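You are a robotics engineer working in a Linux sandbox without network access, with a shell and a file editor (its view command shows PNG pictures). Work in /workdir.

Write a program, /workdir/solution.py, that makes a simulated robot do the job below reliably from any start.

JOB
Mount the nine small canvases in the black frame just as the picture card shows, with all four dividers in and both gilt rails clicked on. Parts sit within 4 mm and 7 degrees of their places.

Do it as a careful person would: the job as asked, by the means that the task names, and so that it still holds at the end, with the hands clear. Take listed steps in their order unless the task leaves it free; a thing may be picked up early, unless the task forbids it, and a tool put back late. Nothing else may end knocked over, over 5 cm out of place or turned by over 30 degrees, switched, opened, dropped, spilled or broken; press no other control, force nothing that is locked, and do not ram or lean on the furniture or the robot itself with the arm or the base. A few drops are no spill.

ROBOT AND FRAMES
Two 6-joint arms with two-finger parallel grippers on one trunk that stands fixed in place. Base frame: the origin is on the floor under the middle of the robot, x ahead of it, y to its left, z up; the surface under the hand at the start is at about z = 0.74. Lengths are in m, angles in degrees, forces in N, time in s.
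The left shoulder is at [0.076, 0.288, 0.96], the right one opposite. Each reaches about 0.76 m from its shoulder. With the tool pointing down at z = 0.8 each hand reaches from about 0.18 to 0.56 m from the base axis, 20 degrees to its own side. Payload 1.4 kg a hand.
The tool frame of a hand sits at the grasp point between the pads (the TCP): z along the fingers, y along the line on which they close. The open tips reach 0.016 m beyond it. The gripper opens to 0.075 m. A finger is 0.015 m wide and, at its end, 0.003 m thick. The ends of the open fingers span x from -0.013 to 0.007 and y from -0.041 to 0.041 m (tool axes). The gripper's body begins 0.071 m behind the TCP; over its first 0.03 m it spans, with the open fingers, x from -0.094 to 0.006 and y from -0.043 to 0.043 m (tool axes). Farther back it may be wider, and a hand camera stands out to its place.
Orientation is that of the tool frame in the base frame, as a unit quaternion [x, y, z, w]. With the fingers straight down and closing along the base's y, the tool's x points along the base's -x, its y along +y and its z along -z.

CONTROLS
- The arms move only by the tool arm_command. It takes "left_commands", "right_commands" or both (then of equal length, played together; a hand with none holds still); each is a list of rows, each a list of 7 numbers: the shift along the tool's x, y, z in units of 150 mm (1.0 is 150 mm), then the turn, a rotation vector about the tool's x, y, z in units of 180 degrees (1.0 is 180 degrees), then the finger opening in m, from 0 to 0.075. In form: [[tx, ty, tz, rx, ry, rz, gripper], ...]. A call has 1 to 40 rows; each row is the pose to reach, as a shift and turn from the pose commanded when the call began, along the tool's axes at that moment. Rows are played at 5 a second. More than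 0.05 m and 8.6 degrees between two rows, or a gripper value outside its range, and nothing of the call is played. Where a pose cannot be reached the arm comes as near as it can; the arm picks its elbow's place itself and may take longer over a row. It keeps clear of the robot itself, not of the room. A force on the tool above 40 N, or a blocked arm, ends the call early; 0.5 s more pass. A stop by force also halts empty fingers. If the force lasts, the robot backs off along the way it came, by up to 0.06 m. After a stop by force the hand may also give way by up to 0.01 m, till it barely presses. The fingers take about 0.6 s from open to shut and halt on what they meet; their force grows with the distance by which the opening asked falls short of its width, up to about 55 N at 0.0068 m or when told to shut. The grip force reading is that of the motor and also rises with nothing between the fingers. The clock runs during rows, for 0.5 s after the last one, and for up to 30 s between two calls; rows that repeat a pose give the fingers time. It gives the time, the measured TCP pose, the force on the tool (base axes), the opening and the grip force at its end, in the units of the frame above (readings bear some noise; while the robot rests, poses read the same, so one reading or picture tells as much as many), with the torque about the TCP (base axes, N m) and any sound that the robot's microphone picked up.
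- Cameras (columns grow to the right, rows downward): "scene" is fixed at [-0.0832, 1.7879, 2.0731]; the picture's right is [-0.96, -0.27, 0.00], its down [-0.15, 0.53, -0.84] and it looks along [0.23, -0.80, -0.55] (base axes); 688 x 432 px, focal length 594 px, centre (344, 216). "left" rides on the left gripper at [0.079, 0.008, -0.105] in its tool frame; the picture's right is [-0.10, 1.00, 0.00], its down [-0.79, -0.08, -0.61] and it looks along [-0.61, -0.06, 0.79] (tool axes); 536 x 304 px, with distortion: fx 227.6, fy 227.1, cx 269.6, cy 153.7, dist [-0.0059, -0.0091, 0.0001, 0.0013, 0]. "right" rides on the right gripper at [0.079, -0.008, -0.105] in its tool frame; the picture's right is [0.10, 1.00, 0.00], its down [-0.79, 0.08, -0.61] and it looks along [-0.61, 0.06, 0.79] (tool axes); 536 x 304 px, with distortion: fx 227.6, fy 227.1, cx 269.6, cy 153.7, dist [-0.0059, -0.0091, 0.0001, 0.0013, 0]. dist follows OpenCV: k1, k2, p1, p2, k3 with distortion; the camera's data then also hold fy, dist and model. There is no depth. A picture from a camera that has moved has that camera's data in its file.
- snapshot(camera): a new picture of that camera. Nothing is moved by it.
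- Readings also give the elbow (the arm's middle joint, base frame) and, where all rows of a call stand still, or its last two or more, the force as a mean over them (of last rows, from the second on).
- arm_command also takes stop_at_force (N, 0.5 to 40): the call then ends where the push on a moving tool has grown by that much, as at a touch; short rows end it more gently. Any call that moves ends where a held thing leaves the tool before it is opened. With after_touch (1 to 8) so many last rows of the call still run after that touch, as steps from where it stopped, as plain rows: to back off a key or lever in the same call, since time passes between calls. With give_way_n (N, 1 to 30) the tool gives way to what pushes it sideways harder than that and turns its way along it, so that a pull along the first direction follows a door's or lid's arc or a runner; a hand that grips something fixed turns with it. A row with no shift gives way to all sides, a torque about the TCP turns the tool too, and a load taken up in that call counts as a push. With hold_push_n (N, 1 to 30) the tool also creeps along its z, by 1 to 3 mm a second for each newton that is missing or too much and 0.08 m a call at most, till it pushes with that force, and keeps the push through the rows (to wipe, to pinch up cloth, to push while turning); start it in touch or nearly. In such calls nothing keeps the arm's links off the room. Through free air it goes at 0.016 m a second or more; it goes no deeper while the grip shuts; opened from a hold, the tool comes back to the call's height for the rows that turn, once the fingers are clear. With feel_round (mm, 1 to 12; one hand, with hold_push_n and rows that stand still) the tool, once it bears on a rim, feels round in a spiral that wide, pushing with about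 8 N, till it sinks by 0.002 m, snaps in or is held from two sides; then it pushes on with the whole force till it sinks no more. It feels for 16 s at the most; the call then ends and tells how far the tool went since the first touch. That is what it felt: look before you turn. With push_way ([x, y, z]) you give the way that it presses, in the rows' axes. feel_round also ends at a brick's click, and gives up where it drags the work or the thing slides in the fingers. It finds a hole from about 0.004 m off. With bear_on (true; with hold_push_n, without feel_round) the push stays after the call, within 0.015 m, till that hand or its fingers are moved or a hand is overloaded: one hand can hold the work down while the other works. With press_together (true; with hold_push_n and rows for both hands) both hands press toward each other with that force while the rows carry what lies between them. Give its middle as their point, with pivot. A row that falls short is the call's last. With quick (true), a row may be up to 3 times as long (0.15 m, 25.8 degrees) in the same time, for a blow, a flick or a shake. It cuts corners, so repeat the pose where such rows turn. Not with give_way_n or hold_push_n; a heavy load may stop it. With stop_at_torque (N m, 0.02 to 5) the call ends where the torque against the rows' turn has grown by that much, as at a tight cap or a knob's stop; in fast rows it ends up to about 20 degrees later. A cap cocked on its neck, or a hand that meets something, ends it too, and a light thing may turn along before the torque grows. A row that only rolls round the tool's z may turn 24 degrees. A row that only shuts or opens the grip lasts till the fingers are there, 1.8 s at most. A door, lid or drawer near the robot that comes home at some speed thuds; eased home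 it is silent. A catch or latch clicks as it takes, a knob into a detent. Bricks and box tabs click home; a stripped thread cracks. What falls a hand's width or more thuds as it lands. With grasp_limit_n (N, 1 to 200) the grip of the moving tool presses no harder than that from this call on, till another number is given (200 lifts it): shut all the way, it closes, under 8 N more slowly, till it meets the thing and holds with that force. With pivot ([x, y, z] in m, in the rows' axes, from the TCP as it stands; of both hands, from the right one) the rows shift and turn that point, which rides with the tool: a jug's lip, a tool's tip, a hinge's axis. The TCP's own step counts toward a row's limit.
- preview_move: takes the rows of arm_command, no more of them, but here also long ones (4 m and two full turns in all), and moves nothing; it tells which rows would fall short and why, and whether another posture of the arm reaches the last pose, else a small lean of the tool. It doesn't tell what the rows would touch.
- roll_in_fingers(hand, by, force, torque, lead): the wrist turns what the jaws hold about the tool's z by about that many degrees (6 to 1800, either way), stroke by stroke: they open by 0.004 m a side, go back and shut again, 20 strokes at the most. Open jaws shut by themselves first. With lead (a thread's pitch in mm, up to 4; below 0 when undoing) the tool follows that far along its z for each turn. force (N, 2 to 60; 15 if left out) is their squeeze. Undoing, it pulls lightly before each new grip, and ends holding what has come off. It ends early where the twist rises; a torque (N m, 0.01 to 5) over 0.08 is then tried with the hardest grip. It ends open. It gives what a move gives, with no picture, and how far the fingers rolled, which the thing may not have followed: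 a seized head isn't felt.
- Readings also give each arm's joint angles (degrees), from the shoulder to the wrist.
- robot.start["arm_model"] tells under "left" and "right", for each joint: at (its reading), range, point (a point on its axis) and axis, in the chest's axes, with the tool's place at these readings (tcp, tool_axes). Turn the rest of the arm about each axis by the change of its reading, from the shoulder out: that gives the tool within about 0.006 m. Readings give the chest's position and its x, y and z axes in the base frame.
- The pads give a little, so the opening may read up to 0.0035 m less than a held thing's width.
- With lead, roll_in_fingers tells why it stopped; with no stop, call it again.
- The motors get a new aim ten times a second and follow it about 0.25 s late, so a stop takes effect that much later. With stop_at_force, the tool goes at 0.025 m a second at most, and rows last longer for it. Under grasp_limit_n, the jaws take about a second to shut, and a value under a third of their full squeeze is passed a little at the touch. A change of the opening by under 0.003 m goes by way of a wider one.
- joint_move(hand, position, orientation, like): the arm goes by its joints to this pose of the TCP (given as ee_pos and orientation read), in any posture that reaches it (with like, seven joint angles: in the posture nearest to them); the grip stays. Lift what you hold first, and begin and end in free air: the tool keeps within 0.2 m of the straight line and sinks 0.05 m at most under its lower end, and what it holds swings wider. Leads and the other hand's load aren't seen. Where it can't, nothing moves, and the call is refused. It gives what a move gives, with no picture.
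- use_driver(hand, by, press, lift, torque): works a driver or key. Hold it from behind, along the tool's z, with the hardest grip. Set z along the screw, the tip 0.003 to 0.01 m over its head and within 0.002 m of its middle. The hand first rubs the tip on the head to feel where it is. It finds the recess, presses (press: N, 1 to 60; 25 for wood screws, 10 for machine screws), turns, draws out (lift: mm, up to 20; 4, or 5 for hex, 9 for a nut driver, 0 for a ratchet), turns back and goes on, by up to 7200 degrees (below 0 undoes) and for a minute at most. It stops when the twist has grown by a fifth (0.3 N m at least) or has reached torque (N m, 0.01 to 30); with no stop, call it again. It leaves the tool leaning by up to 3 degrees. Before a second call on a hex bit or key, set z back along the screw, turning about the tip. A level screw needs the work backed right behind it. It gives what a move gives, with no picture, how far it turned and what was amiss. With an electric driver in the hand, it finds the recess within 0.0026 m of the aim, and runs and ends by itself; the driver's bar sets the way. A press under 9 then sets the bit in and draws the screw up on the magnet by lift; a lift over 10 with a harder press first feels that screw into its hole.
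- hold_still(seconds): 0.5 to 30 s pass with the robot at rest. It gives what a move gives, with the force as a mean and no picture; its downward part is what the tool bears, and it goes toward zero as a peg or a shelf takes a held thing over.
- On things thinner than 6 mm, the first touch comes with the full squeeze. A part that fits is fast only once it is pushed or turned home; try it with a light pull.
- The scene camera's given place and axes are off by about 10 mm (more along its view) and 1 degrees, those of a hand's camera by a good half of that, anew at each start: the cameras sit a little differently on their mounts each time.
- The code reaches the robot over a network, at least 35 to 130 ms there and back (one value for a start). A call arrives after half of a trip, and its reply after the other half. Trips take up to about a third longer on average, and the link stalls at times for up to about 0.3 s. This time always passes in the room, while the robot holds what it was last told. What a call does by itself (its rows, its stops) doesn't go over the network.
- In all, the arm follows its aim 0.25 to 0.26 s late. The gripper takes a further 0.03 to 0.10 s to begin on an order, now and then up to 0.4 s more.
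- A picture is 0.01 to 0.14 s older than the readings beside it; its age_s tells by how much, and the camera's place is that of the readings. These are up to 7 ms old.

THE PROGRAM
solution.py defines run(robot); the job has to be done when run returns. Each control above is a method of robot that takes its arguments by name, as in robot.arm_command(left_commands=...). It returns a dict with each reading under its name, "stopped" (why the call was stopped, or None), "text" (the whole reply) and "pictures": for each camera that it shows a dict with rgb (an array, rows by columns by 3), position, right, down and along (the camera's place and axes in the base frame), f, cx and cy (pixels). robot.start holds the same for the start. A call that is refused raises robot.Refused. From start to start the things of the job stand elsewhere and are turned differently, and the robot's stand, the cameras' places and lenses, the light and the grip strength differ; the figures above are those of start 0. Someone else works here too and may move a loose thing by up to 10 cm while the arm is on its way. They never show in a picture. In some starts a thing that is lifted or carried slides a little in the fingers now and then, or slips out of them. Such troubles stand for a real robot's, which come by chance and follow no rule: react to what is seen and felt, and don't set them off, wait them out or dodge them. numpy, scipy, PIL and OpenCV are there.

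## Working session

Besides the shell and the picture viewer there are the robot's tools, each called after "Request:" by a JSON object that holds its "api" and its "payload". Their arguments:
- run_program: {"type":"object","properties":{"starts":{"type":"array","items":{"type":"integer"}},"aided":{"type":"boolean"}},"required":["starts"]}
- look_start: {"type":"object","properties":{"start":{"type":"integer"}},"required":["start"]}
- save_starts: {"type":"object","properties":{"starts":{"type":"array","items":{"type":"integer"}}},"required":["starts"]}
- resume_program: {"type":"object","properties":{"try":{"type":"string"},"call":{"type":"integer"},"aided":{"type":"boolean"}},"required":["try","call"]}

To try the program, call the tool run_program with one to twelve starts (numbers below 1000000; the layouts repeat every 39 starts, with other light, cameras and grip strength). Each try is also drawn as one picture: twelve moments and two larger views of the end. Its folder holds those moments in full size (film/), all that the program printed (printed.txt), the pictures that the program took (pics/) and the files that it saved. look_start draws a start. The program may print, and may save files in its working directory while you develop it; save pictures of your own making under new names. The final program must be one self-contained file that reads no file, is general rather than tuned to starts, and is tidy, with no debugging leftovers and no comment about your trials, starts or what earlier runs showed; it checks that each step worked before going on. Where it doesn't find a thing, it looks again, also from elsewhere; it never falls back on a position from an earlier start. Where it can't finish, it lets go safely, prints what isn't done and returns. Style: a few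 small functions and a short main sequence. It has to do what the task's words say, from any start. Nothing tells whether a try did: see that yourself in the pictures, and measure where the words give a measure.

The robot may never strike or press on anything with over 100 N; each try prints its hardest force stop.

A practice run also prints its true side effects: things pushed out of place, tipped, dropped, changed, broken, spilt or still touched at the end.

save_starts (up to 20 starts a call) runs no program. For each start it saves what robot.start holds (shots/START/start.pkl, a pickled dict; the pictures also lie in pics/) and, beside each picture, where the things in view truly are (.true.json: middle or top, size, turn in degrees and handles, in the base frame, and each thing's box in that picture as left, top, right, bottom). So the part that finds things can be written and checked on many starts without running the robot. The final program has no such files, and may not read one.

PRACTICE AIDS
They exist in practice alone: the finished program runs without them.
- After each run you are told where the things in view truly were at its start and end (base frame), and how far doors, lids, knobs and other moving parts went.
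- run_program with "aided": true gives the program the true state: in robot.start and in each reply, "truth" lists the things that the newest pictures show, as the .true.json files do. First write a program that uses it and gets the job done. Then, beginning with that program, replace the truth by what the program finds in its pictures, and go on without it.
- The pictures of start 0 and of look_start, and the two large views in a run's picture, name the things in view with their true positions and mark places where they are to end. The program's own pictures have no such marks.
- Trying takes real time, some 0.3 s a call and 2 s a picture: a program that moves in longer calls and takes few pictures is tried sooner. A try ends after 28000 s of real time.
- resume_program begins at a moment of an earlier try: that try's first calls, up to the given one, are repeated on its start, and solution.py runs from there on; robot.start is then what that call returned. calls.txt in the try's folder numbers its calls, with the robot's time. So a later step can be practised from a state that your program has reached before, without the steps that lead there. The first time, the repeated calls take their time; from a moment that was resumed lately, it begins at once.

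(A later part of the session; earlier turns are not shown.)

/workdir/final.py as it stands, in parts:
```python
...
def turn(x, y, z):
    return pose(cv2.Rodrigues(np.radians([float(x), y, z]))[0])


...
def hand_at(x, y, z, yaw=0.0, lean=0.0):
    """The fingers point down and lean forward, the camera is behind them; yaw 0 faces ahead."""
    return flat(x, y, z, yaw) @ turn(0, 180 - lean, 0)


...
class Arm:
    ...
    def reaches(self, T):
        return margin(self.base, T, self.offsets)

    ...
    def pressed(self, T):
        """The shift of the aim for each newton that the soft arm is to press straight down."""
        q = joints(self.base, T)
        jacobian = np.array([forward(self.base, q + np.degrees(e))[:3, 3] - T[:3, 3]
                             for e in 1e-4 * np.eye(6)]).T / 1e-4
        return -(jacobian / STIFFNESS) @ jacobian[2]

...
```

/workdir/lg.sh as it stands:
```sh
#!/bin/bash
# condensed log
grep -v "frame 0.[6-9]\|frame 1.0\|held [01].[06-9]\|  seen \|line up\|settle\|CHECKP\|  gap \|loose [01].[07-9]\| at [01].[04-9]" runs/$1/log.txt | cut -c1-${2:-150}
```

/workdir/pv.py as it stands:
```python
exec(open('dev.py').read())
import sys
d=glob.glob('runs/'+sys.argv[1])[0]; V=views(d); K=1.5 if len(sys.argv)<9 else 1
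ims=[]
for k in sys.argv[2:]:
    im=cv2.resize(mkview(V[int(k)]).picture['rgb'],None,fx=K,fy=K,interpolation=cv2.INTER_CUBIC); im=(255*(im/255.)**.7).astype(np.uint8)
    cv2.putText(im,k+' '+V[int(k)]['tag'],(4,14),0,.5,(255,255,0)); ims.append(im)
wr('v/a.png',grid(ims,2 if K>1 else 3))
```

Request:
{"api": "run_program", "payload": {"starts": [3,29,1,2,4,5], "aided": true}}

```text
start 3: the program ran to its end; ended at 1431 s after 674 calls; force stops 0; side effects: none; picture: runs/026_start3/film.png
truly, at the start (base frame, m): floater frame middle [0.538, -0.135, 0.751], turned -90.0 degrees; short divider middle [0.518, 0.161, 0.757], turned -96.0 degrees; long divider middle [0.513, 0.117, 0.757], turned -96.0 degrees; short divider middle [0.509, 0.073, 0.757], turned -96.0 degrees; long divider middle [0.505, 0.029, 0.757], turned -96.0 degrees; moon canvas middle [0.542, -0.386, 0.751], turned 94.0 degrees; cloud canvas middle [0.448, -0.37, 0.751], turned -33.0 degrees; bird canvas middle [0.395, -0.524, 0.751], turned 69.0 degrees; mountain canvas middle [0.718, -0.571, 0.751], turned -134.0 degrees; sun canvas middle [0.503, -0.494, 0.751], turned -105.0 degrees; barn canvas middle [0.56, -0.309, 0.751], turned 125.0 degrees; lake canvas middle [0.602, -0.47, 0.751], turned -1.0 degrees; tree canvas middle [0.752, -0.354, 0.751], turned -67.0 degrees; field canvas middle [0.795, -0.458, 0.751], turned -36.0 degrees; gilt rail middle [0.476, 0.223, 0.747], turned -96.0 degrees; gilt rail middle [0.509, 0.341, 0.747], turned -104.0 degrees
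truly, at the end (base frame, m): floater frame middle [0.384, -0.153, 0.751], turned -89.0 degrees; short divider middle [0.385, -0.186, 0.751], turned 91.0 degrees; long divider middle [0.417, -0.152, 0.751], turned -179.0 degrees; short divider middle [0.384, -0.12, 0.751], turned -89.0 degrees; long divider middle [0.351, -0.154, 0.751], turned -179.0 degrees; moon canvas middle [0.448, -0.086, 0.757], turned -89.0 degrees; cloud canvas middle [0.45, -0.152, 0.757], turned -89.0 degrees; bird canvas middle [0.451, -0.217, 0.757], turned -89.0 degrees; mountain canvas middle [0.718, -0.571, 0.751], turned -134.0 degrees; sun canvas middle [0.383, -0.153, 0.757], turned -89.0 degrees; barn canvas middle [0.384, -0.22, 0.757], turned -89.0 degrees; lake canvas middle [0.317, -0.089, 0.757], turned -90.0 degrees; tree canvas middle [0.745, -0.354, 0.751], turned -68.0 degrees; field canvas middle [0.795, -0.458, 0.751], turned -36.0 degrees; gilt rail middle [0.476, 0.223, 0.747], turned -96.0 degrees; gilt rail middle [0.509, 0.341, 0.747], turned -104.0 degrees
Trouble: the left arm does not reach there
Trouble: the right arm does not reach there
Stopped: a tree canvas does not go into its place
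Not mounted: mountain canvas, tree canvas, field canvas, gilt rail, gilt rail

start 29: the program ran to its end; ended at 1564 s after 676 calls; force stops 0; side effects: none; picture: runs/026_start29/film.png
truly, at the start (base frame, m): floater frame middle [0.503, -0.15, 0.751], turned 88.0 degrees; short divider middle [0.458, 0.173, 0.757], turned -91.0 degrees; long divider middle [0.457, 0.129, 0.757], turned -91.0 degrees; short divider middle [0.456, 0.085, 0.757], turned -91.0 degrees; long divider middle [0.455, 0.041, 0.757], turned -91.0 degrees; moon canvas middle [0.593, -0.346, 0.751], turned -63.0 degrees; cloud canvas middle [0.5, -0.535, 0.751], turned -159.0 degrees; bird canvas middle [0.505, -0.322, 0.751], turned 93.0 degrees; mountain canvas middle [0.651, -0.485, 0.751], turned -163.0 degrees; sun canvas middle [0.545, -0.427, 0.751], turned 96.0 degrees; barn canvas middle [0.371, -0.466, 0.751], turned -125.0 degrees; lake canvas middle [0.399, -0.579, 0.751], turned -166.0 degrees; tree canvas middle [0.427, -0.383, 0.751], turned -77.0 degrees; field canvas middle [0.32, -0.249, 0.751], turned -10.0 degrees; gilt rail middle [0.488, 0.22, 0.747], turned -90.0 degrees; gilt rail middle [0.435, 0.32, 0.747], turned 50.0 degrees
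truly, at the end (base frame, m): floater frame middle [0.391, -0.109, 0.751], turned 87.0 degrees; short divider middle [0.39, -0.141, 0.751], turned -92.0 degrees; long divider middle [0.424, -0.11, 0.751], turned 178.0 degrees; short divider middle [0.392, -0.076, 0.751], turned -92.0 degrees; long divider middle [0.358, -0.107, 0.751], turned 178.0 degrees; moon canvas middle [0.321, -0.17, 0.757], turned 87.0 degrees; cloud canvas middle [0.325, -0.106, 0.757], turned 87.0 degrees; bird canvas middle [0.327, -0.041, 0.757], turned 87.0 degrees; mountain canvas middle [0.387, -0.175, 0.757], turned 87.0 degrees; sun canvas middle [0.391, -0.109, 0.757], turned 87.0 degrees; barn canvas middle [0.393, -0.042, 0.757], turned 87.0 degrees; lake canvas middle [0.453, -0.178, 0.757], turned 87.0 degrees; tree canvas middle [0.456, -0.111, 0.757], turned 88.0 degrees; field canvas middle [0.459, -0.047, 0.757], turned 87.0 degrees; gilt rail middle [0.396, -0.001, 0.763], turned -93.0 degrees; gilt rail middle [0.386, -0.217, 0.763], turned 87.0 degrees
All parts are mounted.

start 1: the program ran to its end; ended at 1372 s after 588 calls; force stops 0; side effects: none; picture: runs/026_start1/film.png
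truly, at the start (base frame, m): floater frame middle [0.443, -0.124, 0.751], turned -90.0 degrees; short divider middle [0.437, 0.168, 0.757], turned -90.0 degrees; long divider middle [0.437, 0.124, 0.757], turned -90.0 degrees; short divider middle [0.437, 0.08, 0.757], turned -90.0 degrees; long divider middle [0.437, 0.036, 0.757], turned -90.0 degrees; moon canvas middle [0.631, -0.411, 0.751], turned -170.0 degrees; cloud canvas middle [0.539, -0.568, 0.751], turned -144.0 degrees; bird canvas middle [0.427, -0.568, 0.751], turned 170.0 degrees; mountain canvas middle [0.433, -0.475, 0.751], turned -107.0 degrees; sun canvas middle [0.449, -0.314, 0.751], turned 103.0 degrees; barn canvas middle [0.312, -0.461, 0.751], turned -3.0 degrees; lake canvas middle [0.267, -0.285, 0.751], turned 29.0 degrees; tree canvas middle [0.618, -0.235, 0.751], turned -18.0 degrees; field canvas middle [0.308, -0.384, 0.751], turned -3.0 degrees; gilt rail middle [0.384, 0.252, 0.747], turned -89.0 degrees; gilt rail middle [0.458, 0.341, 0.747], turned 64.0 degrees
truly, at the end (base frame, m): floater frame middle [0.394, -0.127, 0.751], turned -90.0 degrees; short divider middle [0.394, -0.16, 0.751], turned 90.0 degrees; long divider middle [0.427, -0.127, 0.751], turned -180.0 degrees; short divider middle [0.394, -0.095, 0.751], turned -90.0 degrees; long divider middle [0.361, -0.127, 0.751], turned -180.0 degrees; moon canvas middle [0.458, -0.062, 0.757], turned -90.0 degrees; cloud canvas middle [0.459, -0.127, 0.757], turned -90.0 degrees; bird canvas middle [0.46, -0.193, 0.757], turned -90.0 degrees; mountain canvas middle [0.393, -0.062, 0.757], turned -90.0 degrees; sun canvas middle [0.393, -0.128, 0.757], turned -90.0 degrees; barn canvas middle [0.393, -0.194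, 0.757], turned -90.0 degrees; lake canvas middle [0.327, -0.063, 0.757], turned -90.0 degrees; tree canvas middle [0.327, -0.127, 0.757], turned -90.0 degrees; field canvas middle [0.327, -0.192, 0.757], turned -90.0 degrees; gilt rail middle [0.394, -0.019, 0.763], turned -90.0 degrees; gilt rail middle [0.394, -0.235, 0.763], turned -90.0 degrees
All parts are mounted.

start 2: the program ran to its end; ended at 1681 s after 695 calls; force stops 0; side effects: none; picture: runs/026_start2/film.png
truly, at the start (base frame, m): floater frame middle [0.469, 0.017, 0.751], turned -92.0 degrees; short divider middle [0.483, 0.318, 0.757], turned -95.0 degrees; long divider middle [0.48, 0.274, 0.757], turned -95.0 degrees; short divider middle [0.476, 0.23, 0.757], turned -95.0 degrees; long divider middle [0.473, 0.186, 0.757], turned -95.0 degrees; moon canvas middle [0.499, -0.428, 0.751], turned 99.0 degrees; cloud canvas middle [0.472, -0.346, 0.751], turned 70.0 degrees; bird canvas middle [0.451, -0.189, 0.751], turned -60.0 degrees; mountain canvas middle [0.342, -0.295, 0.751], turned 65.0 degrees; sun canvas middle [0.371, -0.392, 0.751], turned 100.0 degrees; barn canvas middle [0.332, -0.195, 0.751], turned -4.0 degrees; lake canvas middle [0.705, -0.271, 0.751], turned -179.0 degrees; tree canvas middle [0.557, -0.156, 0.751], turned 2.0 degrees; field canvas middle [0.646, -0.376, 0.751], turned -2.0 degrees; gilt rail middle [0.427, 0.381, 0.747], turned -92.0 degrees; gilt rail middle [0.5, 0.483, 0.747], turned -87.0 degrees
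truly, at the end (base frame, m): floater frame middle [0.397, 0.004, 0.751], turned -92.0 degrees; short divider middle [0.395, -0.028, 0.751], turned -92.0 degrees; long divider middle [0.429, 0.003, 0.751], turned 179.0 degrees; short divider middle [0.397, 0.037, 0.751], turned -92.0 degrees; long divider middle [0.364, 0.005, 0.751], turned 178.0 degrees; moon canvas middle [0.463, 0.069, 0.757], turned -91.0 degrees; cloud canvas middle [0.461, 0.003, 0.757], turned -92.0 degrees; bird canvas middle [0.461, -0.064, 0.757], turned -90.0 degrees; mountain canvas middle [0.399, 0.071, 0.757], turned -91.0 degrees; sun canvas middle [0.396, 0.004, 0.757], turned -92.0 degrees; barn canvas middle [0.394, -0.062, 0.757], turned -92.0 degrees; lake canvas middle [0.331, 0.071, 0.757], turned -92.0 degrees; tree canvas middle [0.33, 0.007, 0.757], turned -92.0 degrees; field canvas middle [0.328, -0.058, 0.757], turned -92.0 degrees; gilt rail middle [0.4, 0.112, 0.763], turned -92.0 degrees; gilt rail middle [0.394, -0.104, 0.763], turned -92.0 degrees
All parts are mounted.

start 4: the program ran to its end; ended at 1398 s after 627 calls; force stops 0; side effects: none; picture: runs/026_start4/film.png
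truly, at the start (base frame, m): floater frame middle [0.428, 0.018, 0.751], turned -94.0 degrees; short divider middle [0.312, 0.332, 0.757], turned -80.0 degrees; long divider middle [0.32, 0.289, 0.757], turned -80.0 degrees; short divider middle [0.328, 0.246, 0.757], turned -80.0 degrees; long divider middle [0.336, 0.202, 0.757], turned -80.0 degrees; moon canvas middle [0.37, -0.335, 0.751], turned 39.0 degrees; cloud canvas middle [0.251, -0.206, 0.751], turned -72.0 degrees; bird canvas middle [0.238, -0.033, 0.751], turned 122.0 degrees; mountain canvas middle [0.458, -0.367, 0.751], turned -39.0 degrees; sun canvas middle [0.359, -0.429, 0.751], turned 110.0 degrees; barn canvas middle [0.247, -0.357, 0.751], turned -155.0 degrees; lake canvas middle [0.636, -0.222, 0.751], turned 142.0 degrees; field canvas middle [0.359, -0.162, 0.751], turned 31.0 degrees; gilt rail middle [0.41, 0.507, 0.747], turned -86.0 degrees; gilt rail middle [0.32, 0.435, 0.747], turned 79.0 degrees; divider rest middle [0.324, 0.267, 0.746], turned -80.0 degrees
truly, at the end (base frame, m): floater frame middle [0.423, 0.021, 0.751], turned -94.0 degrees; short divider middle [0.421, -0.011, 0.751], turned -94.0 degrees; long divider middle [0.457, 0.019, 0.751], turned 176.0 degrees; short divider middle [0.426, 0.054, 0.751], turned -94.0 degrees; long divider middle [0.391, 0.024, 0.751], turned 176.0 degrees; moon canvas middle [0.493, 0.084, 0.757], turned -94.0 degrees; cloud canvas middle [0.489, 0.016, 0.757], turned -94.0 degrees; bird canvas middle [0.484, -0.048, 0.757], turned -94.0 degrees; mountain canvas middle [0.428, 0.087, 0.757], turned -94.0 degrees; sun canvas middle [0.423, 0.021, 0.757], turned -94.0 degrees; barn canvas middle [0.418, -0.044, 0.757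], turned -94.0 degrees; lake canvas middle [0.361, 0.09, 0.757], turned -94.0 degrees; tree canvas middle [0.356, 0.026, 0.757], turned -94.0 degrees; field canvas middle [0.352, -0.039, 0.757], turned -93.0 degrees; gilt rail middle [0.416, -0.086, 0.763], turned -94.0 degrees; gilt rail middle [0.431, 0.129, 0.763], turned 86.0 degrees
Trouble: the left arm is stopped: stopped in row 10 (left hand): the held thing left the tool; the commanded pose is now the measured one
All parts are mounted.

start 5: the program ran to its end; ended at 1586 s after 735 calls; force stops 1, the hardest at 40 N; side effects: none; picture: runs/026_start5/film.png
truly, at the start (base frame, m): floater frame middle [0.368, -0.053, 0.751], turned -91.0 degrees; short divider middle [0.407, 0.258, 0.757], turned -83.0 degrees; long divider middle [0.413, 0.214, 0.757], turned -83.0 degrees; short divider middle [0.418, 0.17, 0.757], turned -83.0 degrees; long divider middle [0.424, 0.127, 0.757], turned -83.0 degrees; moon canvas middle [0.403, -0.494, 0.751], turned 6.0 degrees; cloud canvas middle [0.219, -0.409, 0.751], turned -52.0 degrees; bird canvas middle [0.348, -0.412, 0.751], turned 106.0 degrees; mountain canvas middle [0.55, -0.194, 0.751], turned 1.0 degrees; sun canvas middle [0.55, -0.318, 0.751], turned 140.0 degrees; barn canvas middle [0.367, -0.317, 0.751], turned -26.0 degrees; lake canvas middle [0.676, -0.416, 0.751], turned 97.0 degrees; tree canvas middle [0.452, -0.27, 0.751], turned 78.0 degrees; field canvas middle [0.271, -0.322, 0.751], turned -40.0 degrees; gilt rail middle [0.335, 0.343, 0.747], turned -85.0 degrees; gilt rail middle [0.436, 0.447, 0.747], turned 101.0 degrees
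truly, at the end (base frame, m): floater frame middle [0.385, 0.042, 0.751], turned -66.0 degrees; moon canvas middle [0.419, 0.128, 0.757], turned -66.0 degrees; cloud canvas middle [0.446, 0.07, 0.757], turned -67.0 degrees; bird canvas middle [0.468, 0.031, 0.771], turned 87.0 degrees; mountain canvas middle [0.358, 0.101, 0.757], turned -66.0 degrees; sun canvas middle [0.384, 0.041, 0.757], turned -66.0 degrees; barn canvas middle [0.41, -0.019, 0.757], turned -66.0 degrees; lake canvas middle [0.298, 0.075, 0.757], turned -66.0 degrees; tree canvas middle [0.325, 0.015, 0.757], turned -67.0 degrees; field canvas middle [0.351, -0.044, 0.757], turned -66.0 degrees; gilt rail middle [0.342, 0.14, 0.763], turned -66.0 degrees; gilt rail middle [0.429, -0.057, 0.763], turned -66.0 degrees; canvas ledge middle [0.309, 0.61, 0.749], turned -90.0 degrees; rimmed roller middle [0.36, -0.61, 0.767], turned -90.0 degrees; top clamp middle [0.397, 0.61, 0.752], turned -90.0 degrees; roller cradle middle [0.398, -0.61, 0.754], turned -90.0 degrees
Trouble: the left arm is stopped: no room
Trouble: the left arm is stopped: stopped in row 3 (left hand): the force on the tool passed its limit at 40 N (the readings are from after the stop); the commanded pose is now the measured one
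Stopped: a bird canvas is not found
Not mounted: bird canvas
```

```bash
cd /workdir; ./lg.sh 026_start3 200 | grep -v "dip\|  found " | awk '/TROUBLE/{f=1} {a[NR]=$0} END{for(i=1;i<=NR;i++) print a[i]}' | grep -n "" | sed -n '1,200p' | grep -v "stroke\|sits\|set down" | cut -c1-190 | head -90
```

```text
1:calibrate left 8 1.22 [-0.    0.45 -0.1  -1.33  2.51  3.02] [ 545.84 -136.99  740.      0.      0.    -89.4 ]
2:calibrate right 8 0.57 [-0.    0.03  0.42 -2.46 -0.25  1.23] [ 541.92 -127.93  740.     -0.     -0.    -90.09]
3:card [0.82 0.9  0.61 0.86 0.82 0.9  0.85 0.85 0.68] [-0.12  0.22  0.05  0.05  0.19  0.2   0.22  0.01  0.67]
4:DRAW [ 541.92 -127.93  740.     -0.     -0.    -90.09] [ 385.   -147.93  740.     -0.     -0.    -90.09]
5:   slide 0.1 right [ 107.    -60.9    24.9  -127.28  127.28    0.  ]
6:160 PLAN grey divider 0.6 left side -90 lean 8 [514.  74. 751.  85.] [ 388. -115.  746.   89.] True 
9:222 PLAN grey divider 2.1 left side -90 lean 0 [522. 162. 751.  85.] [335. 100. 740.   0.] False 
10:    at 0.29 [ 0.38  0.25 -0.75  0.04  0.09  0.29] T(1 9 2 tilt 0/0) n 49
12:253 PLAN grey divider 0.0 right side 90 lean 0 [333. 100. 740.   0.] [ 395. -191.  748.  -90.] True 
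13:    at 0.33 [-1.28  0.36 -1.07  0.44  0.35  0.28] T(-1 1 -0 tilt 0/0) n 52
14:    held 0.21 [-0.   -0.1  -0.01  0.02 -0.01  0.12] T(1 3 -1 tilt 0/1) n 53
15:    frame 0.39 [-2.47 -5.9  12.17  1.14 -3.58 -1.21]
16:    held 0.50 [-0.01  0.41 -0.01  0.06 -0.03  0.37] T(8 -8 4 tilt 0/1) n 54
17:    held 0.39 [ 0.33 -0.06 -0.    0.02 -0.01  0.08] T(7 -8 5 tilt 10/10) n 55
20:318 PLAN grey divider 0.0 right side 90 lean 0 [ 390. -180.  748.  -91.] [ 363. -380.  740.  -31.] False askew
21:    held 0.26 [ 0.44 -0.09 -0.01  0.02 -0.02  0.36] T(14 -7 5 tilt 3/0) n 60
23:346 PLAN grey divider 0.0 right side 90 lean 0 [ 361. -379.  740.  -31.] [ 390. -180.  746.  -91.] True 
24:347 PLAN grey divider 0.0 right side 90 lean 0 [ 369. -365.  739.  -30.] [ 390. -180.  746.  -91.] True 
27:390 PLAN white divider 2.0 left side -90 lean 8 [509.  31. 750.  85.] [ 358. -150.  747.   -0.] True 
29:    frame 0.24 [ 4.67 -5.27 -2.68  0.09  0.38 -0.45]
31:482 PLAN white divider 1.5 left side -90 lean 16 [518. 118. 752.  85.] [ 422. -150.  746.    0.] True 
33:  TROUBLE the left arm does not reach there
35:630 PLAN white divider 0.3 right side 90 lean 8 [389.  99. 740. -14.] [ 426. -158.  748.    1.] True 
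38:698 PLAN cloud canvas 0.2 right side 90 lean 0 [ 452. -366.  738.  -33.] [ 454. -145.  746.  -90.] True 
41:744 PLAN bird canvas 0.0 right side 180 lean 0 [ 398. -520.  735.   69.] [ 454. -209.  746.  -89.] True 
44:783 PLAN sun canvas 0.3 right side 180 lean 0 [ 508. -492.  738. -105.] [ 387. -144.  746.  -89.] True 
47:829 PLAN moon canvas 1.1 right side 180 lean 10 [ 550. -381.  735.   93.] [452. -77. 746. -89.] True 
50:870 PLAN barn canvas 1.1 right side 180 lean 10 [ 565. -304.  736.  126.] [ 388. -210.  746.  -89.] True 
53:912 PLAN lake canvas 5.2 right side -0 lean 30 [ 610. -467.  734.   -1.] [ 335. -460.  740.  -89.] False 
55:939 PLAN lake canvas 0.0 right side 90 lean 0 [ 333. -459.  740.  -89.] [320. -80. 746. -89.] True 
56:    held 0.58 [-0.27  0.16  1.11  0.09 -0.22  0.12] T(-3 -9 -0 tilt 1/1) n 147
57:    held 0.44 [-0.48 -0.08  0.53  0.    0.37  0.08] T(-3 -8 -1 tilt 1/1) n 148
58:    held 0.46 [ 0.06  0.05 -0.04  0.03 -0.07  0.05] T(-2 -8 -0 tilt 1/0) n 149
61:991 PLAN tree canvas inf left side -0 lean 26 [ 762. -352.  733.  -66.] [ 319. -146.  747.  -89.] True 
62:    loose -1.08 [ 1.37 -0.67  5.8   0.51 -0.92 -0.78] [-1.23 -1.52 -1.37 -1.7 ] T(-4 -9 1 tilt 0/1) n 153
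63:998 PLAN tree canvas inf left side -0 lean 26 [ 762. -353.  740.  -67.] [ 319. -146.  747.  -89.] True 
64:    anchor right False [14.76 -3.19  9.32  0.57  2.21 -0.39]
65:    anchored [ 2.97 -1.79  2.69  0.18  0.45 -0.08]
66:    loose -1.37 [-2.08  2.38 -0.01  0.33 -0.29  1.03] [-1.52 -1.91 -1.79 -2.13] T(-0 -12 1 tilt 0/1) n 155
67:   fetch [ 761.51 -352.53  739.52    0.04   -1.07  -67.46] 0.9 [ 0 45 90] 17.221940112545795 [0.36 0.07]
68:1035 PLAN tree canvas inf left side -0 lean 26 [ 766. -353.  733.  -67.] [ 319. -146.  747.  -89.] True 
69:    loose -0.44 [-0.15 -1.42  5.3   0.48 -0.96 -0.12] [-0.59 -1.07 -0.7  -1.14] T(-4 -10 1 tilt 0/1) n 159
70:1041 PLAN tree canvas inf left side -0 lean 26 [ 764. -351.  743.  113.] [ 319. -146.  747.  -89.] True 
71:    anchor right False [16.44  2.4   7.98 -0.16  1.86  0.16]
72:    anchored [14.72  2.14  7.94 -0.17  1.72  0.16]
73:    loose -2.33 [-0.57  0.47 -2.63 -0.13 -0.53  0.62] [-2.48 -2.75 -2.97 -3.  ] T(2 11 0 tilt 0/1) n 161
74:   fetch [ 764.12 -350.98  742.66   -1.54   -0.18  112.88] 0.9 [ 0 45 90] 14.54904081583041 [0.36 0.07]
75:1081 PLAN tree canvas inf left side -0 lean 26 [ 765. -352.  733.  -67.] [ 319. -146.  747.  -89.] True 
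76:    loose -0.81 [-1.59 -0.1   5.17  0.6  -0.94  0.06] [-0.96 -1.35 -1.06 -1.44] T(-1 -11 2 tilt 0/1) n 165
77:1089 PLAN tree canvas inf left side -0 lean 26 [ 765. -352.  737.  -67.] [ 319. -146.  747.  -89.] True 
78:    loose -0.43 [ 1.87 -1.84  1.59  0.19 -0.17 -0.04] [-0.58 -1.08 -0.77 -1.19] T(-5 -9 1 tilt 0/1) n 168
79:   fetch [ 765.37 -352.45  737.3     0.01   -0.94  -67.11] 0.9 [ 0 45 90] 12.573195046599402 [0.36 0.06]
80:  TROUBLE the right arm does not reach there
81:1095 PLAN tree canvas inf left side -0 lean 26 [ 765. -352.  737.  -67.] [ 319. -146.  747.  -89.] True 
82:    loose -1.32 [-1.66 -0.36  2.16  0.35 -0.18  0.4 ] [-1.47 -1.68 -1.63 -1.91] T(-1 -11 1 tilt 0/1) n 169
83:1101 PLAN tree canvas inf left side -0 lean 26 [ 763. -351.  740.  113.] [ 319. -146.  747.  -89.] True 
84:    anchor right False [13.8   1.11  6.36  0.01  1.86  0.35]
85:    anchored [13.75  2.41  6.79 -0.02  1.86  0.24]
86:    loose -2.63 [ 1.21 -3.06  0.83  0.07 -0.36  0.53] [-2.78 -3.07 -3.2  -3.28] T(-0 12 -1 tilt 0/1) n 171
87:   fetch [ 762.91 -351.42  740.07   -1.13   -0.05  112.82] 0.9 [ 0 45 90] 15.809146681327867 [0.36 0.07]
88:1131 PLAN tree canvas inf left side -0 lean 26 [ 767. -352.  734.  -67.] [ 319. -146.  747.  -89.] True 
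89:    loose -0.80 [ 0.34 -1.07  5.36  0.51 -0.97 -0.11] [-0.95 -1.31 -0.96 -1.31] T(-3 -10 1 tilt 0/1) n 175
90:    anchor right False [ 6.82  1.34  4.23 -0.19  0.74 -0.22]
91:    anchored [ 6.82  1.34  4.23 -0.19  0.74 -0.22]
92:1149 PLAN tree canvas inf left side -0 lean 26 [ 765. -352.  734.  -67.] [ 319. -146.  747.  -89.] True 
93:    loose -0.93 [ 1.96  0.64  5.87  0.6  -0.95 -0.13] [-1.08 -1.42 -1.11 -1.45] T(-4 -10 1 tilt 0/1) n 180
94:1166 PLAN tree canvas inf left side -0 lean 26 [ 766. -352.  733.  -67.] [ 319. -146.  747.  -89.] True 
95:    loose -0.82 [ 0.25 -0.03  6.38  0.61 -1.06  0.17] [-0.97 -1.33 -0.97 -1.36] T(-2 -10 0 tilt 0/1) n 185
96:    anchor right False [7.29 0.53 3.78 0.03 0.84 0.07]
97:    anchored [ 2.22  1.44  1.78 -0.15  0.28  0.14]
98:1183 PLAN tree canvas inf left side -0 lean 26 [ 766. -353.  734.  -67.] [ 319. -146.  747.  -89.] True 
99:    loose -1.25 [ 0.51  0.83  5.42  0.48 -0.96  0.4 ] [-1.4  -1.74 -1.48 -1.83] T(-3 -10 1 tilt 0/1) n 190
100:    anchor right False [ 6.52 -0.36  3.81  0.08  0.61 -0.06]
101:    anchored [ 3.21 -0.42  2.3   0.07  0.25  0.07]
102:1201 PLAN tree canvas inf left side -0 lean 26 [ 768. -353.  734.  -67.] [ 319. -146.  747.  -89.] True 
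103:    loose -1.33 [-0.05 -1.52  6.01  0.48 -0.67  0.9 ] [-1.48 -1.77 -1.51 -1.74] T(-3 -10 1 tilt 0/1) n 195
104:1218 PLAN tree canvas inf left side -0 lean 26 [ 766. -353.  734.  -67.] [ 319. -146.  747.  -89.] True 
105:    loose -0.72 [ 0.59  0.2   5.34  0.76 -1.04 -0.06] [-0.87 -1.28 -0.94 -1.34] T(-3 -10 1 tilt 0/1) n 200
106:1235 PLAN tree canvas inf left side -0 lean 26 [ 765. -351.  734.  -67.] [ 319. -146.  747.  -89.] True 
107:    loose -1.04 [   2.69    0.06    5.2     1.32    1.06 -179.67] [-1.23 -1.52 -1.19 -1.43] T(4 10 1 tilt 0/1) n 205
108:1241 PLAN tree canvas inf left side -0 lean 26 [ 758. -351.  732.  -67.] [ 319. -146.  747.  -89.] True 
109:    anchor right False [11.82  2.33  6.19  0.26  1.39  0.39]
110:    anchored [10.74  1.66  5.33  0.23  1.13  0.28]
111:    loose -2.98 [ 6.03 10.8   6.3   0.36 -0.19 -0.74] [-3.13 -3.48 -3.18 -3.2 ] T(-4 -14 1 tilt 0/1) n 207
112:   fetch [ 758.5  -351.18  732.31   -0.38   -0.22  -66.86] 0.9 [ 0 45 90] 20.03475490907077 [0.36 0.07]
113:1281 PLAN tree canvas inf left side -0 lean 26 [ 752. -351.  734.  -68.] [ 319. -146.  747.  -89.] True 
114:    loose -0.61 [ 1.39  1.09  4.61  0.52 -1.    0.1 ] [-0.76 -1.2  -0.85 -1.28] T(-2 -10 1 tilt 0/1) n 211
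115:1286 PLAN tree canvas inf left side -0 lean 26 [ 752. -352.  739.  -68.] [ 319. -146.  747.  -89.] True 
116:    loose -1.29 [-1.65  2.95 -0.    0.25 -0.29  0.37] [-1.44 -1.86 -1.68 -2.06] T(-0 -11 1 tilt 0/1) n 213
117:   fetch [ 751.52 -351.78  739.42    0.05   -1.16  -68.16] 0.9 [ 0 45 90] 23.86027139935507 [0.35 0.08]
```

```bash
cd /workdir && grep -h "TEXT\|anchor" runs/026_start*/log.txt | cut -c1-200 | sed 's/[-0-9.]\+/N/g' | sort | uniq -c | sort -rn | head -12; for s in 3 29 1 2 4 5; do echo $s; grep -h "dip" runs/026_start$s/log.txt | tr -d '\n' | sed 's/  */ /g'; echo; done
```

```text
     21    TEXT left left hand out of reach, approached as far as the arm can: row N (row N: the arm would meet the robot's body; short by N m and N degrees)
     14    TEXT left heard: snap
      7    TEXT left heard: pop
      4    TEXT right right hand out of reach, approached as far as the arm can: row N (row N: the arm would meet the robot's body; short by N m and N degrees)
      3    TEXT right heard: snap
      2     anchored [N N  N  N  N N]
      2     anchored [N  N N  N N  N]
      2     anchored [N  N  N N  N  N]
      2     anchor right True [N N N N N N]
      2     anchor right False [N N  N  N  N N]
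      1    TEXT left stopped in row N (left hand): the held thing left the tool; the commanded pose is now the measured one
      1    TEXT left heard: thud | stopped in row N (left hand): the force on the tool passed its limit at N N (the readings are from after the stop); the commanded pose is now the measured one
3
 dip 0.81 shown 1.00 dip 0.76 shown 1.00 dip 0.98 shown 1.00 dip 1.01 shown 1.00 dip 0.98 shown 1.00 dip 0.06 shown 1.00 dip 0.05 shown 1.00 dip 0.05 shown 1.00
29
 dip 0.92 shown 1.00 dip 1.04 shown 1.00 dip 0.61 shown 1.00 dip 0.01 shown 1.00 dip 0.01 shown 1.00
1
 dip 0.89 shown 1.00 dip 0.78 shown 1.00 dip 1.22 shown 1.00 dip 0.04 shown 1.00 dip 0.02 shown 1.00
2
 dip 0.76 shown 1.00 dip 0.79 shown 1.00 dip 0.02 shown 1.00 dip 0.05 shown 1.00
4
 dip 1.20 shown 1.00 dip 1.32 shown 1.00 dip 0.03 shown 1.00 dip 0.06 shown 1.00 dip 0.05 shown 1.00
5
 dip 0.79 shown 1.00 dip 0.74 shown 1.00 dip 0.02 shown 1.00 dip 0.02 shown 1.00
```

```bash
cd /workdir && python3 pv.py 026_start3 153 154 155 156 158 207; grep -n -A30 "^991 PLAN" runs/026_start3/log.txt | cut -c1-200
```

```text
399:991 PLAN tree canvas inf left side -0 lean 26 [ 762. -352.  733.  -66.] [ 319. -146.  747.  -89.] True 
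400-    loose -1.08 [ 1.37 -0.67  5.8   0.51 -0.92 -0.78] [-1.23 -1.52 -1.37 -1.7 ] T(-4 -9 1 tilt 0/1) n 153
401-  found tree canvas [ 761.51 -352.53  739.52    0.04   -1.07  -67.46] 0.60 
402-CHECKPOINT 453 tree canvas
403-998 PLAN tree canvas inf left side -0 lean 26 [ 762. -353.  740.  -67.] [ 319. -146.  747.  -89.] True 
404-    anchor right False [14.76 -3.19  9.32  0.57  2.21 -0.39]
405-    anchored [ 2.97 -1.79  2.69  0.18  0.45 -0.08]
406-    loose -1.37 [-2.08  2.38 -0.01  0.33 -0.29  1.03] [-1.52 -1.91 -1.79 -2.13] T(-0 -12 1 tilt 0/1) n 155
407-   fetch [ 761.51 -352.53  739.52    0.04   -1.07  -67.46] 0.9 [ 0 45 90] 17.221940112545795 [0.36 0.07]
408-      settle [-1.17  0.61 -3.27  0.34  0.26 -0.13]
409-      settle [ 1.14 -0.3   2.37 -0.18 -0.15 -0.  ]
410-      settle [-0.38  0.3  -0.25  0.01 -0.05  0.17]
411-  found tree canvas [ 765.56 -352.8   733.48    0.23   -0.02  -66.7 ] 0.86 
412-CHECKPOINT 468 tree canvas
413-1035 PLAN tree canvas inf left side -0 lean 26 [ 766. -353.  733.  -67.] [ 319. -146.  747.  -89.] True 
414-    loose -0.44 [-0.15 -1.42  5.3   0.48 -0.96 -0.12] [-0.59 -1.07 -0.7  -1.14] T(-4 -10 1 tilt 0/1) n 159
415-  found tree canvas [ 764.12 -350.98  742.66   -1.54   -0.18  112.88] 0.60 
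416-CHECKPOINT 472 tree canvas
417-1041 PLAN tree canvas inf left side -0 lean 26 [ 764. -351.  743.  113.] [ 319. -146.  747.  -89.] True 
418-    anchor right False [16.44  2.4   7.98 -0.16  1.86  0.16]
419-    anchored [14.72  2.14  7.94 -0.17  1.72  0.16]
420-    loose -2.33 [-0.57  0.47 -2.63 -0.13 -0.53  0.62] [-2.48 -2.75 -2.97 -3.  ] T(2 11 0 tilt 0/1) n 161
421-   fetch [ 764.12 -350.98  742.66   -1.54   -0.18  112.88] 0.9 [ 0 45 90] 14.54904081583041 [0.36 0.07]
422-      settle [-1.52 -0.4  -2.21 -0.01  0.2  -0.08]
423-      settle [ 1.67  0.11  3.64  0.   -0.41  0.03]
424-      settle [-0.96  0.6  -3.25 -0.02  0.54 -0.  ]
425-      settle [-0.13  0.31 -2.6   0.16  0.01 -0.09]
426-  found tree canvas [ 765.11 -352.15  733.27    0.16    0.09  -66.92] 0.86 
427-CHECKPOINT 488 tree canvas
428-1081 PLAN tree canvas inf left side -0 lean 26 [ 765. -352.  733.  -67.] [ 319. -146.  747.  -89.] True 
429-    loose -0.81 [-1.59 -0.1   5.17  0.6  -0.94  0.06] [-0.96 -1.35 -1.06 -1.44] T(-1 -11 2 tilt 0/1) n 165
```

View /workdir/v/a.png

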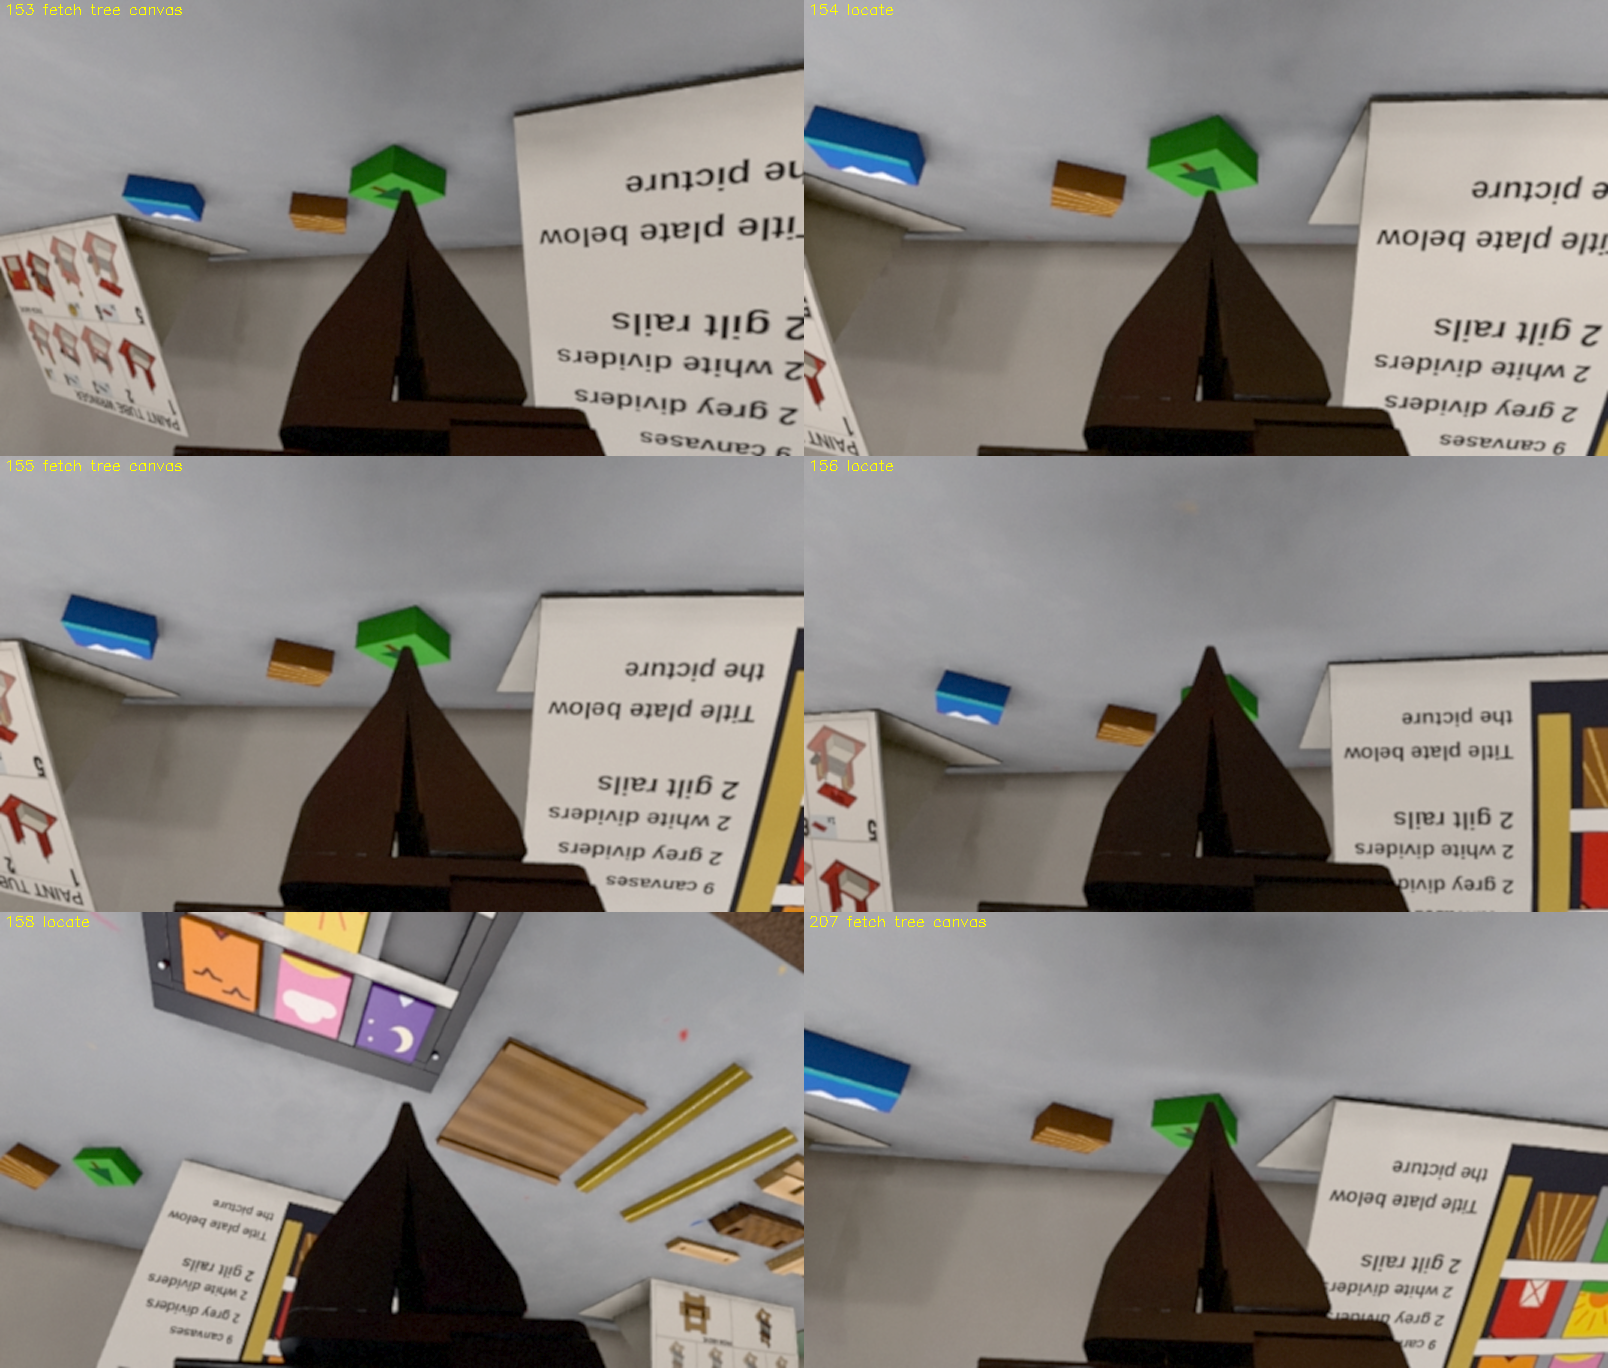

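```bash
cd /workdir && for f in runs/02[0-6]_*/log.txt; do grep -H -A6 "   fetch" $f | grep "fetch\|located\|found" | cut -c6-170 | head -4; done; cat > t37.py <<'E'
exec(open('/workdir/dev.py').read())
class A(Arm):
    def __init__(s): s.base=np.array([.06,-.3,.96]); s.offsets=np.zeros(6)
a=A()
for x,lean in ((.4,0),(.6,30),(.76,45),(.8,55)):
    T=hand_at(x,-.35,.775,0,lean)@turn(0,0,90); print(x,a.pressed(T)*1000,a.reaches(T))
E
python3 t37.py
```

```text
022_start0/log.txt:   fetch [ 752.64 -271.12  738.08   -1.41   -0.54  154.59] 0.6333333333333333 19 22.521076296475535
022_start0/log.txt-  located barn canvas [ 744.22 -269.36  741.99   -0.11   -0.92  155.48] 0.86
022_start0/log.txt:   fetch [ 750.86 -275.29  738.31   -0.92   -0.45  154.48] 0.6333333333333333 19 24.201826542958088
022_start0/log.txt-  located barn canvas [ 742.86 -268.96  742.36    0.07   -0.82  155.5 ] 0.86
023_start0/log.txt:   fetch [ 752.73 -271.48  738.59   -1.39   -0.54  154.91] 1.75 [15 50 90] 25.486900370961408 [0.36 0.05]
023_start0/log.txt-  located barn canvas [ 752.85 -272.89  736.99   -0.51   -0.59  155.14] 0.86 False
023_start0/log.txt:   fetch [ 752.41 -273.41  737.84   -1.33   -0.78  154.79] 1.2 [ 0 60 90] 19.36418464371475 [0.32 0.03]
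023_start0/log.txt-  located barn canvas [ 652.92 -275.81  736.88   -0.29    0.2   154.42] 0.90 False
023_start12/log.txt:   fetch [ 706.82 -100.91  738.39   -0.39   -0.82   32.34] 0.7000000000000001 [ 0 35 90] 16.222800527951613 [0.34 0.05]
023_start12/log.txt-  located lake canvas [ 618.76 -128.46  735.2    -0.06   -0.42   31.34] 0.87 False
023_start12/log.txt:   fetch [ 704.61 -540.91  738.     -0.18   -0.46   54.  ] 0.8 [ 0 40 90] 24.12493022237139 [0.32 1.84]
023_start12/log.txt-  located mountain canvas [ 616.21 -507.5   736.74    0.03    0.27   53.48] 0.94 False
026_start3/log.txt:   fetch [ 761.51 -352.53  739.52    0.04   -1.07  -67.46] 0.9 [ 0 45 90] 17.221940112545795 [0.36 0.07]
026_start3/log.txt-  found tree canvas [ 765.56 -352.8   733.48    0.23   -0.02  -66.7 ] 0.86 
026_start3/log.txt:   fetch [ 764.12 -350.98  742.66   -1.54   -0.18  112.88] 0.9 [ 0 45 90] 14.54904081583041 [0.36 0.07]
026_start3/log.txt-  found tree canvas [ 765.11 -352.15  733.27    0.16    0.09  -66.92] 0.86 
0.4 [-1.71 -0.26 -1.87] 37.45455621512451
0.6 [-3.2  -0.22 -5.23] 32.10352617874911
0.76 [ 2.02e+09 -3.26e+08 -1.69e+09] -110.0
0.8 [ 2.17e+09 -3.37e+08 -1.96e+09] -110.0
```

```bash
cd /workdir && ./lg.sh 026_start5 230 | grep -v "dip\|  found .*0.[89]" | tail -n +4 | awk '/PLAN/{n++} {print}' | grep -n "" | grep -A70 -m1 "PLAN bird" | cut -c1-230
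```

```text
31:484 PLAN bird canvas 0.0 right side 180 lean 0 [ 350. -415.  736.  107.] [ 430. -115.  746.  -91.] True 
32:   stroke 0 [ 0.31  0.42 -0.1  -0.65 -0.05 -0.07] [] TRUE(-1 0 z 0..1 yaw 0) n 95
33:   sits bird canvas [0.93 0.92] [ 0.87  0.02 -0.16 -0.14] apart 1.50 off [ 0.2 -1.4 -0.2  0.4 -1.4 -0.1] TRUE(-1 -1 z 0..0 yaw 0) n 97
34:541 PLAN barn canvas 0.0 right side 90 lean 0 [ 367. -317.  732.  -25.] [ 364. -115.  745.  -91.] True 
35:    held 0.54 [-0.42 -0.07  0.47 -0.06  0.24 -0.18] T(-1 -0 2 tilt 0/0) n 102
36:   stroke 0 [ 0.55 -0.49 -1.1   0.54  0.33  0.38] [] TRUE(0 -1 z 0..1 yaw 1) n 104
37:   sits barn canvas [0.96 0.9 ] [ 0.94 -0.51 -0.76 -0.42] apart 1.90 off [ 1.  -0.6 -0.1  0.7 -0.6 -0.1] TRUE(0 -1 z 0..0 yaw 1) n 106
38:592 PLAN tree canvas 1.0 right side 180 lean 0 [ 453. -271.  734.   79.] [300. -48. 746. -91.] True 
39:   stroke 0 [ 1.38  0.71 -1.89 -0.11  0.46 -0.3 ] [] TRUE(0 -0 z 0..0 yaw 0) n 112
40:   sits tree canvas [0.97 0.95] [0.91 0.47 0.7  0.48] apart 1.50 off [ 0.1 -0.7  0.1  0.2 -0.9  0.3] TRUE(0 -1 z 0..0 yaw 0) n 114
41:630 PLAN moon canvas 2.5 right side -0 lean 0 [ 407. -498.  733.    7.] [ 296. -460.  740.  -91.] False 
42:   set down [-1.06 -1.4  -1.28 -0.09  0.04  0.21]
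43:657 PLAN moon canvas 0.5 right side 90 lean 10 [ 295. -459.  740.  -91.] [431.  17. 746. -91.] True 
44:   stroke 0 [ 0.72  0.97 -1.02  0.39  0.08 -0.13] [] TRUE(-1 -1 z 0..0 yaw 0) n 124
45:   sits moon canvas [0.91 0.95] [ 0.92 -0.54 -0.57 -0.47] apart 1.95 off [ 1.4 -0.9  0.   0.8 -0.9  0. ] TRUE(1 -2 z 0..0 yaw 1) n 126
46:707 PLAN sun canvas 0.5 right side 180 lean 10 [ 554. -320.  738.  141.] [365. -51. 747. -91.] True 
47:    held 0.39 [ 0.47  0.16 -0.02  0.01  0.98  0.72] T(-2 -2 2 tilt 1/1) n 129
48:   stroke 0 [ 1.06  0.19 -1.55 -0.3   0.31 -0.06] [] TRUE(1 -1 z 0..1 yaw 0) n 133
49:   sits sun canvas [0.71 0.56] [ 0.87 -0.51 -0.42  0.01] apart 1.47 off [ 0.9 -2.1  0.   1.  -2.2  0.2] TRUE(1 -2 z 0..0 yaw 0) n 135
50:758 PLAN mountain canvas 1.4 right side 90 lean 10 [ 554. -195.  737.    1.] [365.  17. 747. -91.] True 
51:    held 0.56 [-0.2   0.18  0.4   0.04 -0.42  0.15] T(0 -1 -0 tilt 1/0) n 139
52:    held 0.44 [-0.38 -0.07 -0.2  -0.03  0.73 -0.15] T(0 -1 0 tilt 1/1) n 140
53:   stroke 0 [-0.53 -0.4  -1.18  0.23  0.09  0.2 ] [] TRUE(1 -0 z 0..0 yaw 0) n 141
54:   sits mountain canvas [0.96 0.91] [ 0.94 -0.7  -0.49 -0.64] apart 1.94 off [ 1.3 -1.4  0.   1.  -1.4  0. ] TRUE(2 -0 z 0..0 yaw 0) n 143
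55:800 PLAN lake canvas 7.6 right side -90 lean 40 [ 683. -417.  735.   97.] [ 296. -460.  740.  119.] False 
56:    loose 0.60 [ 2.68  1.94  3.42 -0.39  0.17  0.06] [ 1.08  0.01 -0.16  0.18] T(-0 5 2 tilt 0/1) n 144
57:   set down [ 2.15  1.98 -1.78  0.17  0.07  0.24]
58:830 PLAN lake canvas 0.0 right side 180 lean 0 [ 293. -459.  740.  119.] [300.  16. 747. -91.] True 
59:   stroke 0 [-0.09  0.64 -1.05  0.07  0.57 -0.13] [] TRUE(1 -0 z 0..0 yaw -1) n 152
60:   sits lake canvas [0.98 0.81] [ 0.94  0.03 -0.35  0.15] apart 1.22 off [ 1.  -1.5  0.4  1.2 -1.8  0.5] TRUE(1 -0 z 0..0 yaw -1) n 154
61:876 PLAN gilt rail 0.0 left side -90 lean 0 [323. 341. 740.  95.] [366.  59. 758.  89.] True 
62:   TEXT left heard: snap
63:   stroke 0 [ 1.32  1.   -1.59 -0.64 -0.34 -0.38] ['snap'] TRUE(1 -1 z 0..0 yaw -1) n 160
64:    opened ['snap']
65:   TEXT left heard: pop
66:   TEXT left heard: snap
67:   pressed 8 ['snap', 'pop', 'snap'] [ 0.34  1.31 -2.4   0.63  0.02  0.07]
68:   sits gilt rail [0.87 0.71] [1. 0. 0. 0.] apart 1.22 off [ 1.4 -1.  -0.1  1.3 -0.9 -0. ] TRUE(1 -1 z 0..0 yaw 0) n 163
69:938 PLAN gilt rail 1.9 left side -90 lean 16 [435. 439. 738. 100.] [ 359. -167.  756.   88.] True 
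70:   TEXT left left hand out of reach, approached as far as the arm can: row 30 (row 30: the arm would meet the robot's body; short by 0.005 m and 0.0 degrees)
71:   TEXT left left hand out of reach, approached as far as the arm can: row 1 (row 1: the arm would meet the robot's body; short by 0.036 m and 3.0 degrees)
72:   TEXT left left hand out of reach, approached as far as the arm can: row 1 (row 1: the arm would meet the robot's body; short by 0.043 m and 4.0 degrees)
73:   TEXT left left hand out of reach, approached as far as the arm can: row 1 (row 1: the arm would meet the robot's body; short by 0.043 m and 4.0 degrees)
74:   TEXT left left hand out of reach, approached as far as the arm can: row 1 (row 1: the arm would meet the robot's body; short by 0.042 m and 4.0 degrees)
75:   TEXT left left hand out of reach, approached as far as the arm can: row 1 (row 1: the arm would meet the robot's body; short by 0.032 m and 4.0 degrees)
76:   TEXT left left hand out of reach, approached as far as the arm can: row 1 (row 1: the arm would meet the robot's body; short by 0.021 m and 4.0 degrees)
77:   stroke 0 [ 2.58 -2.43  9.09 -3.36  0.27  0.01] [] TRUE(-3 -4 z 6..8 yaw -1) n 171
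78:   TEXT left left hand out of reach, approached as far as the arm can: row 2 (row 2: the arm would meet the robot's body; short by 0.01 m and 1.0 degrees)
79:   TEXT left left hand out of reach, approached as far as the arm can: row 1 (row 1: the arm would meet the robot's body; short by 0.01 m and 2.0 degrees)
80:   TEXT left left hand out of reach, approached as far as the arm can: row 1 (row 1: the arm would meet the robot's body; short by 0.011 m and 2.0 degrees)
81:   TEXT left left hand out of reach, approached as far as the arm can: row 1 (row 1: the arm would meet the robot's body; short by 0.004 m and 2.0 degrees)
82:   TEXT left left hand out of reach, approached as far as the arm can: row 2 (row 2: the arm would meet the robot's body; short by 0.009 m and 1.0 degrees)
83:   TEXT left left hand out of reach, approached as far as the arm can: row 1 (row 1: the arm would meet the robot's body; short by 0.007 m and 1.0 degrees)
84:   TEXT left left hand out of reach, approached as far as the arm can: row 2 (row 2: the arm would meet the robot's body; short by 0.008 m and 1.0 degrees)
85:   TEXT left left hand out of reach, approached as far as the arm can: row 1 (row 1: the arm would meet the robot's body; short by 0.006 m and 1.0 degrees)
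86:   TEXT left left hand out of reach, approached as far as the arm can: row 2 (row 2: the arm would meet the robot's body; short by 0.005 m and 1.0 degrees)
87:   TEXT left left hand out of reach, approached as far as the arm can: row 1 (row 1: the arm would meet the robot's body; short by 0.004 m and 1.0 degrees)
88:   TEXT left left hand out of reach, approached as far as the arm can: row 2 (row 2: the arm would meet the robot's body; short by 0.004 m and 0.0 degrees)
89:   TEXT left left hand out of reach, approached as far as the arm can: row 1 (row 1: the arm would meet the robot's body; short by 0.004 m and 0.0 degrees)
90:  TROUBLE the left arm is stopped: no room
91:    anchor left True [ 17.71 -11.69 -23.51   1.36   7.3   -0.88]
92:    anchored [ 1.1   0.35 -1.48  0.03  0.41 -0.08]
93:   set down [12.08 -0.   11.15 -0.47 -1.    0.26]
94:    opened []
95:1056 PLAN gilt rail 0.0 left side -90 lean 0 [345. 130. 747. 114.] [296. 380. 740.  28.] False askew
96:   TEXT left heard: thud | stopped in row 3 (left hand): the force on the tool passed its limit at 40 N (the readings are from after the stop); the commanded pose is now the measured one
97:  TROUBLE the left arm is stopped: stopped in row 3 (left hand): the force on the tool passed its limit at 40 N (the readings are from after the stop); the commanded pose is now the measured one
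98:    opened []
99:    anchor left True [-1.78 -1.67  3.04  0.55 -1.02 -0.38]
100:    anchored [ 1.    1.81  1.13 -0.23 -0.19  0.3 ]
101:  found gilt rail [276.25 232.   742.4   -0.29   0.46  19.41] 0.73 
```

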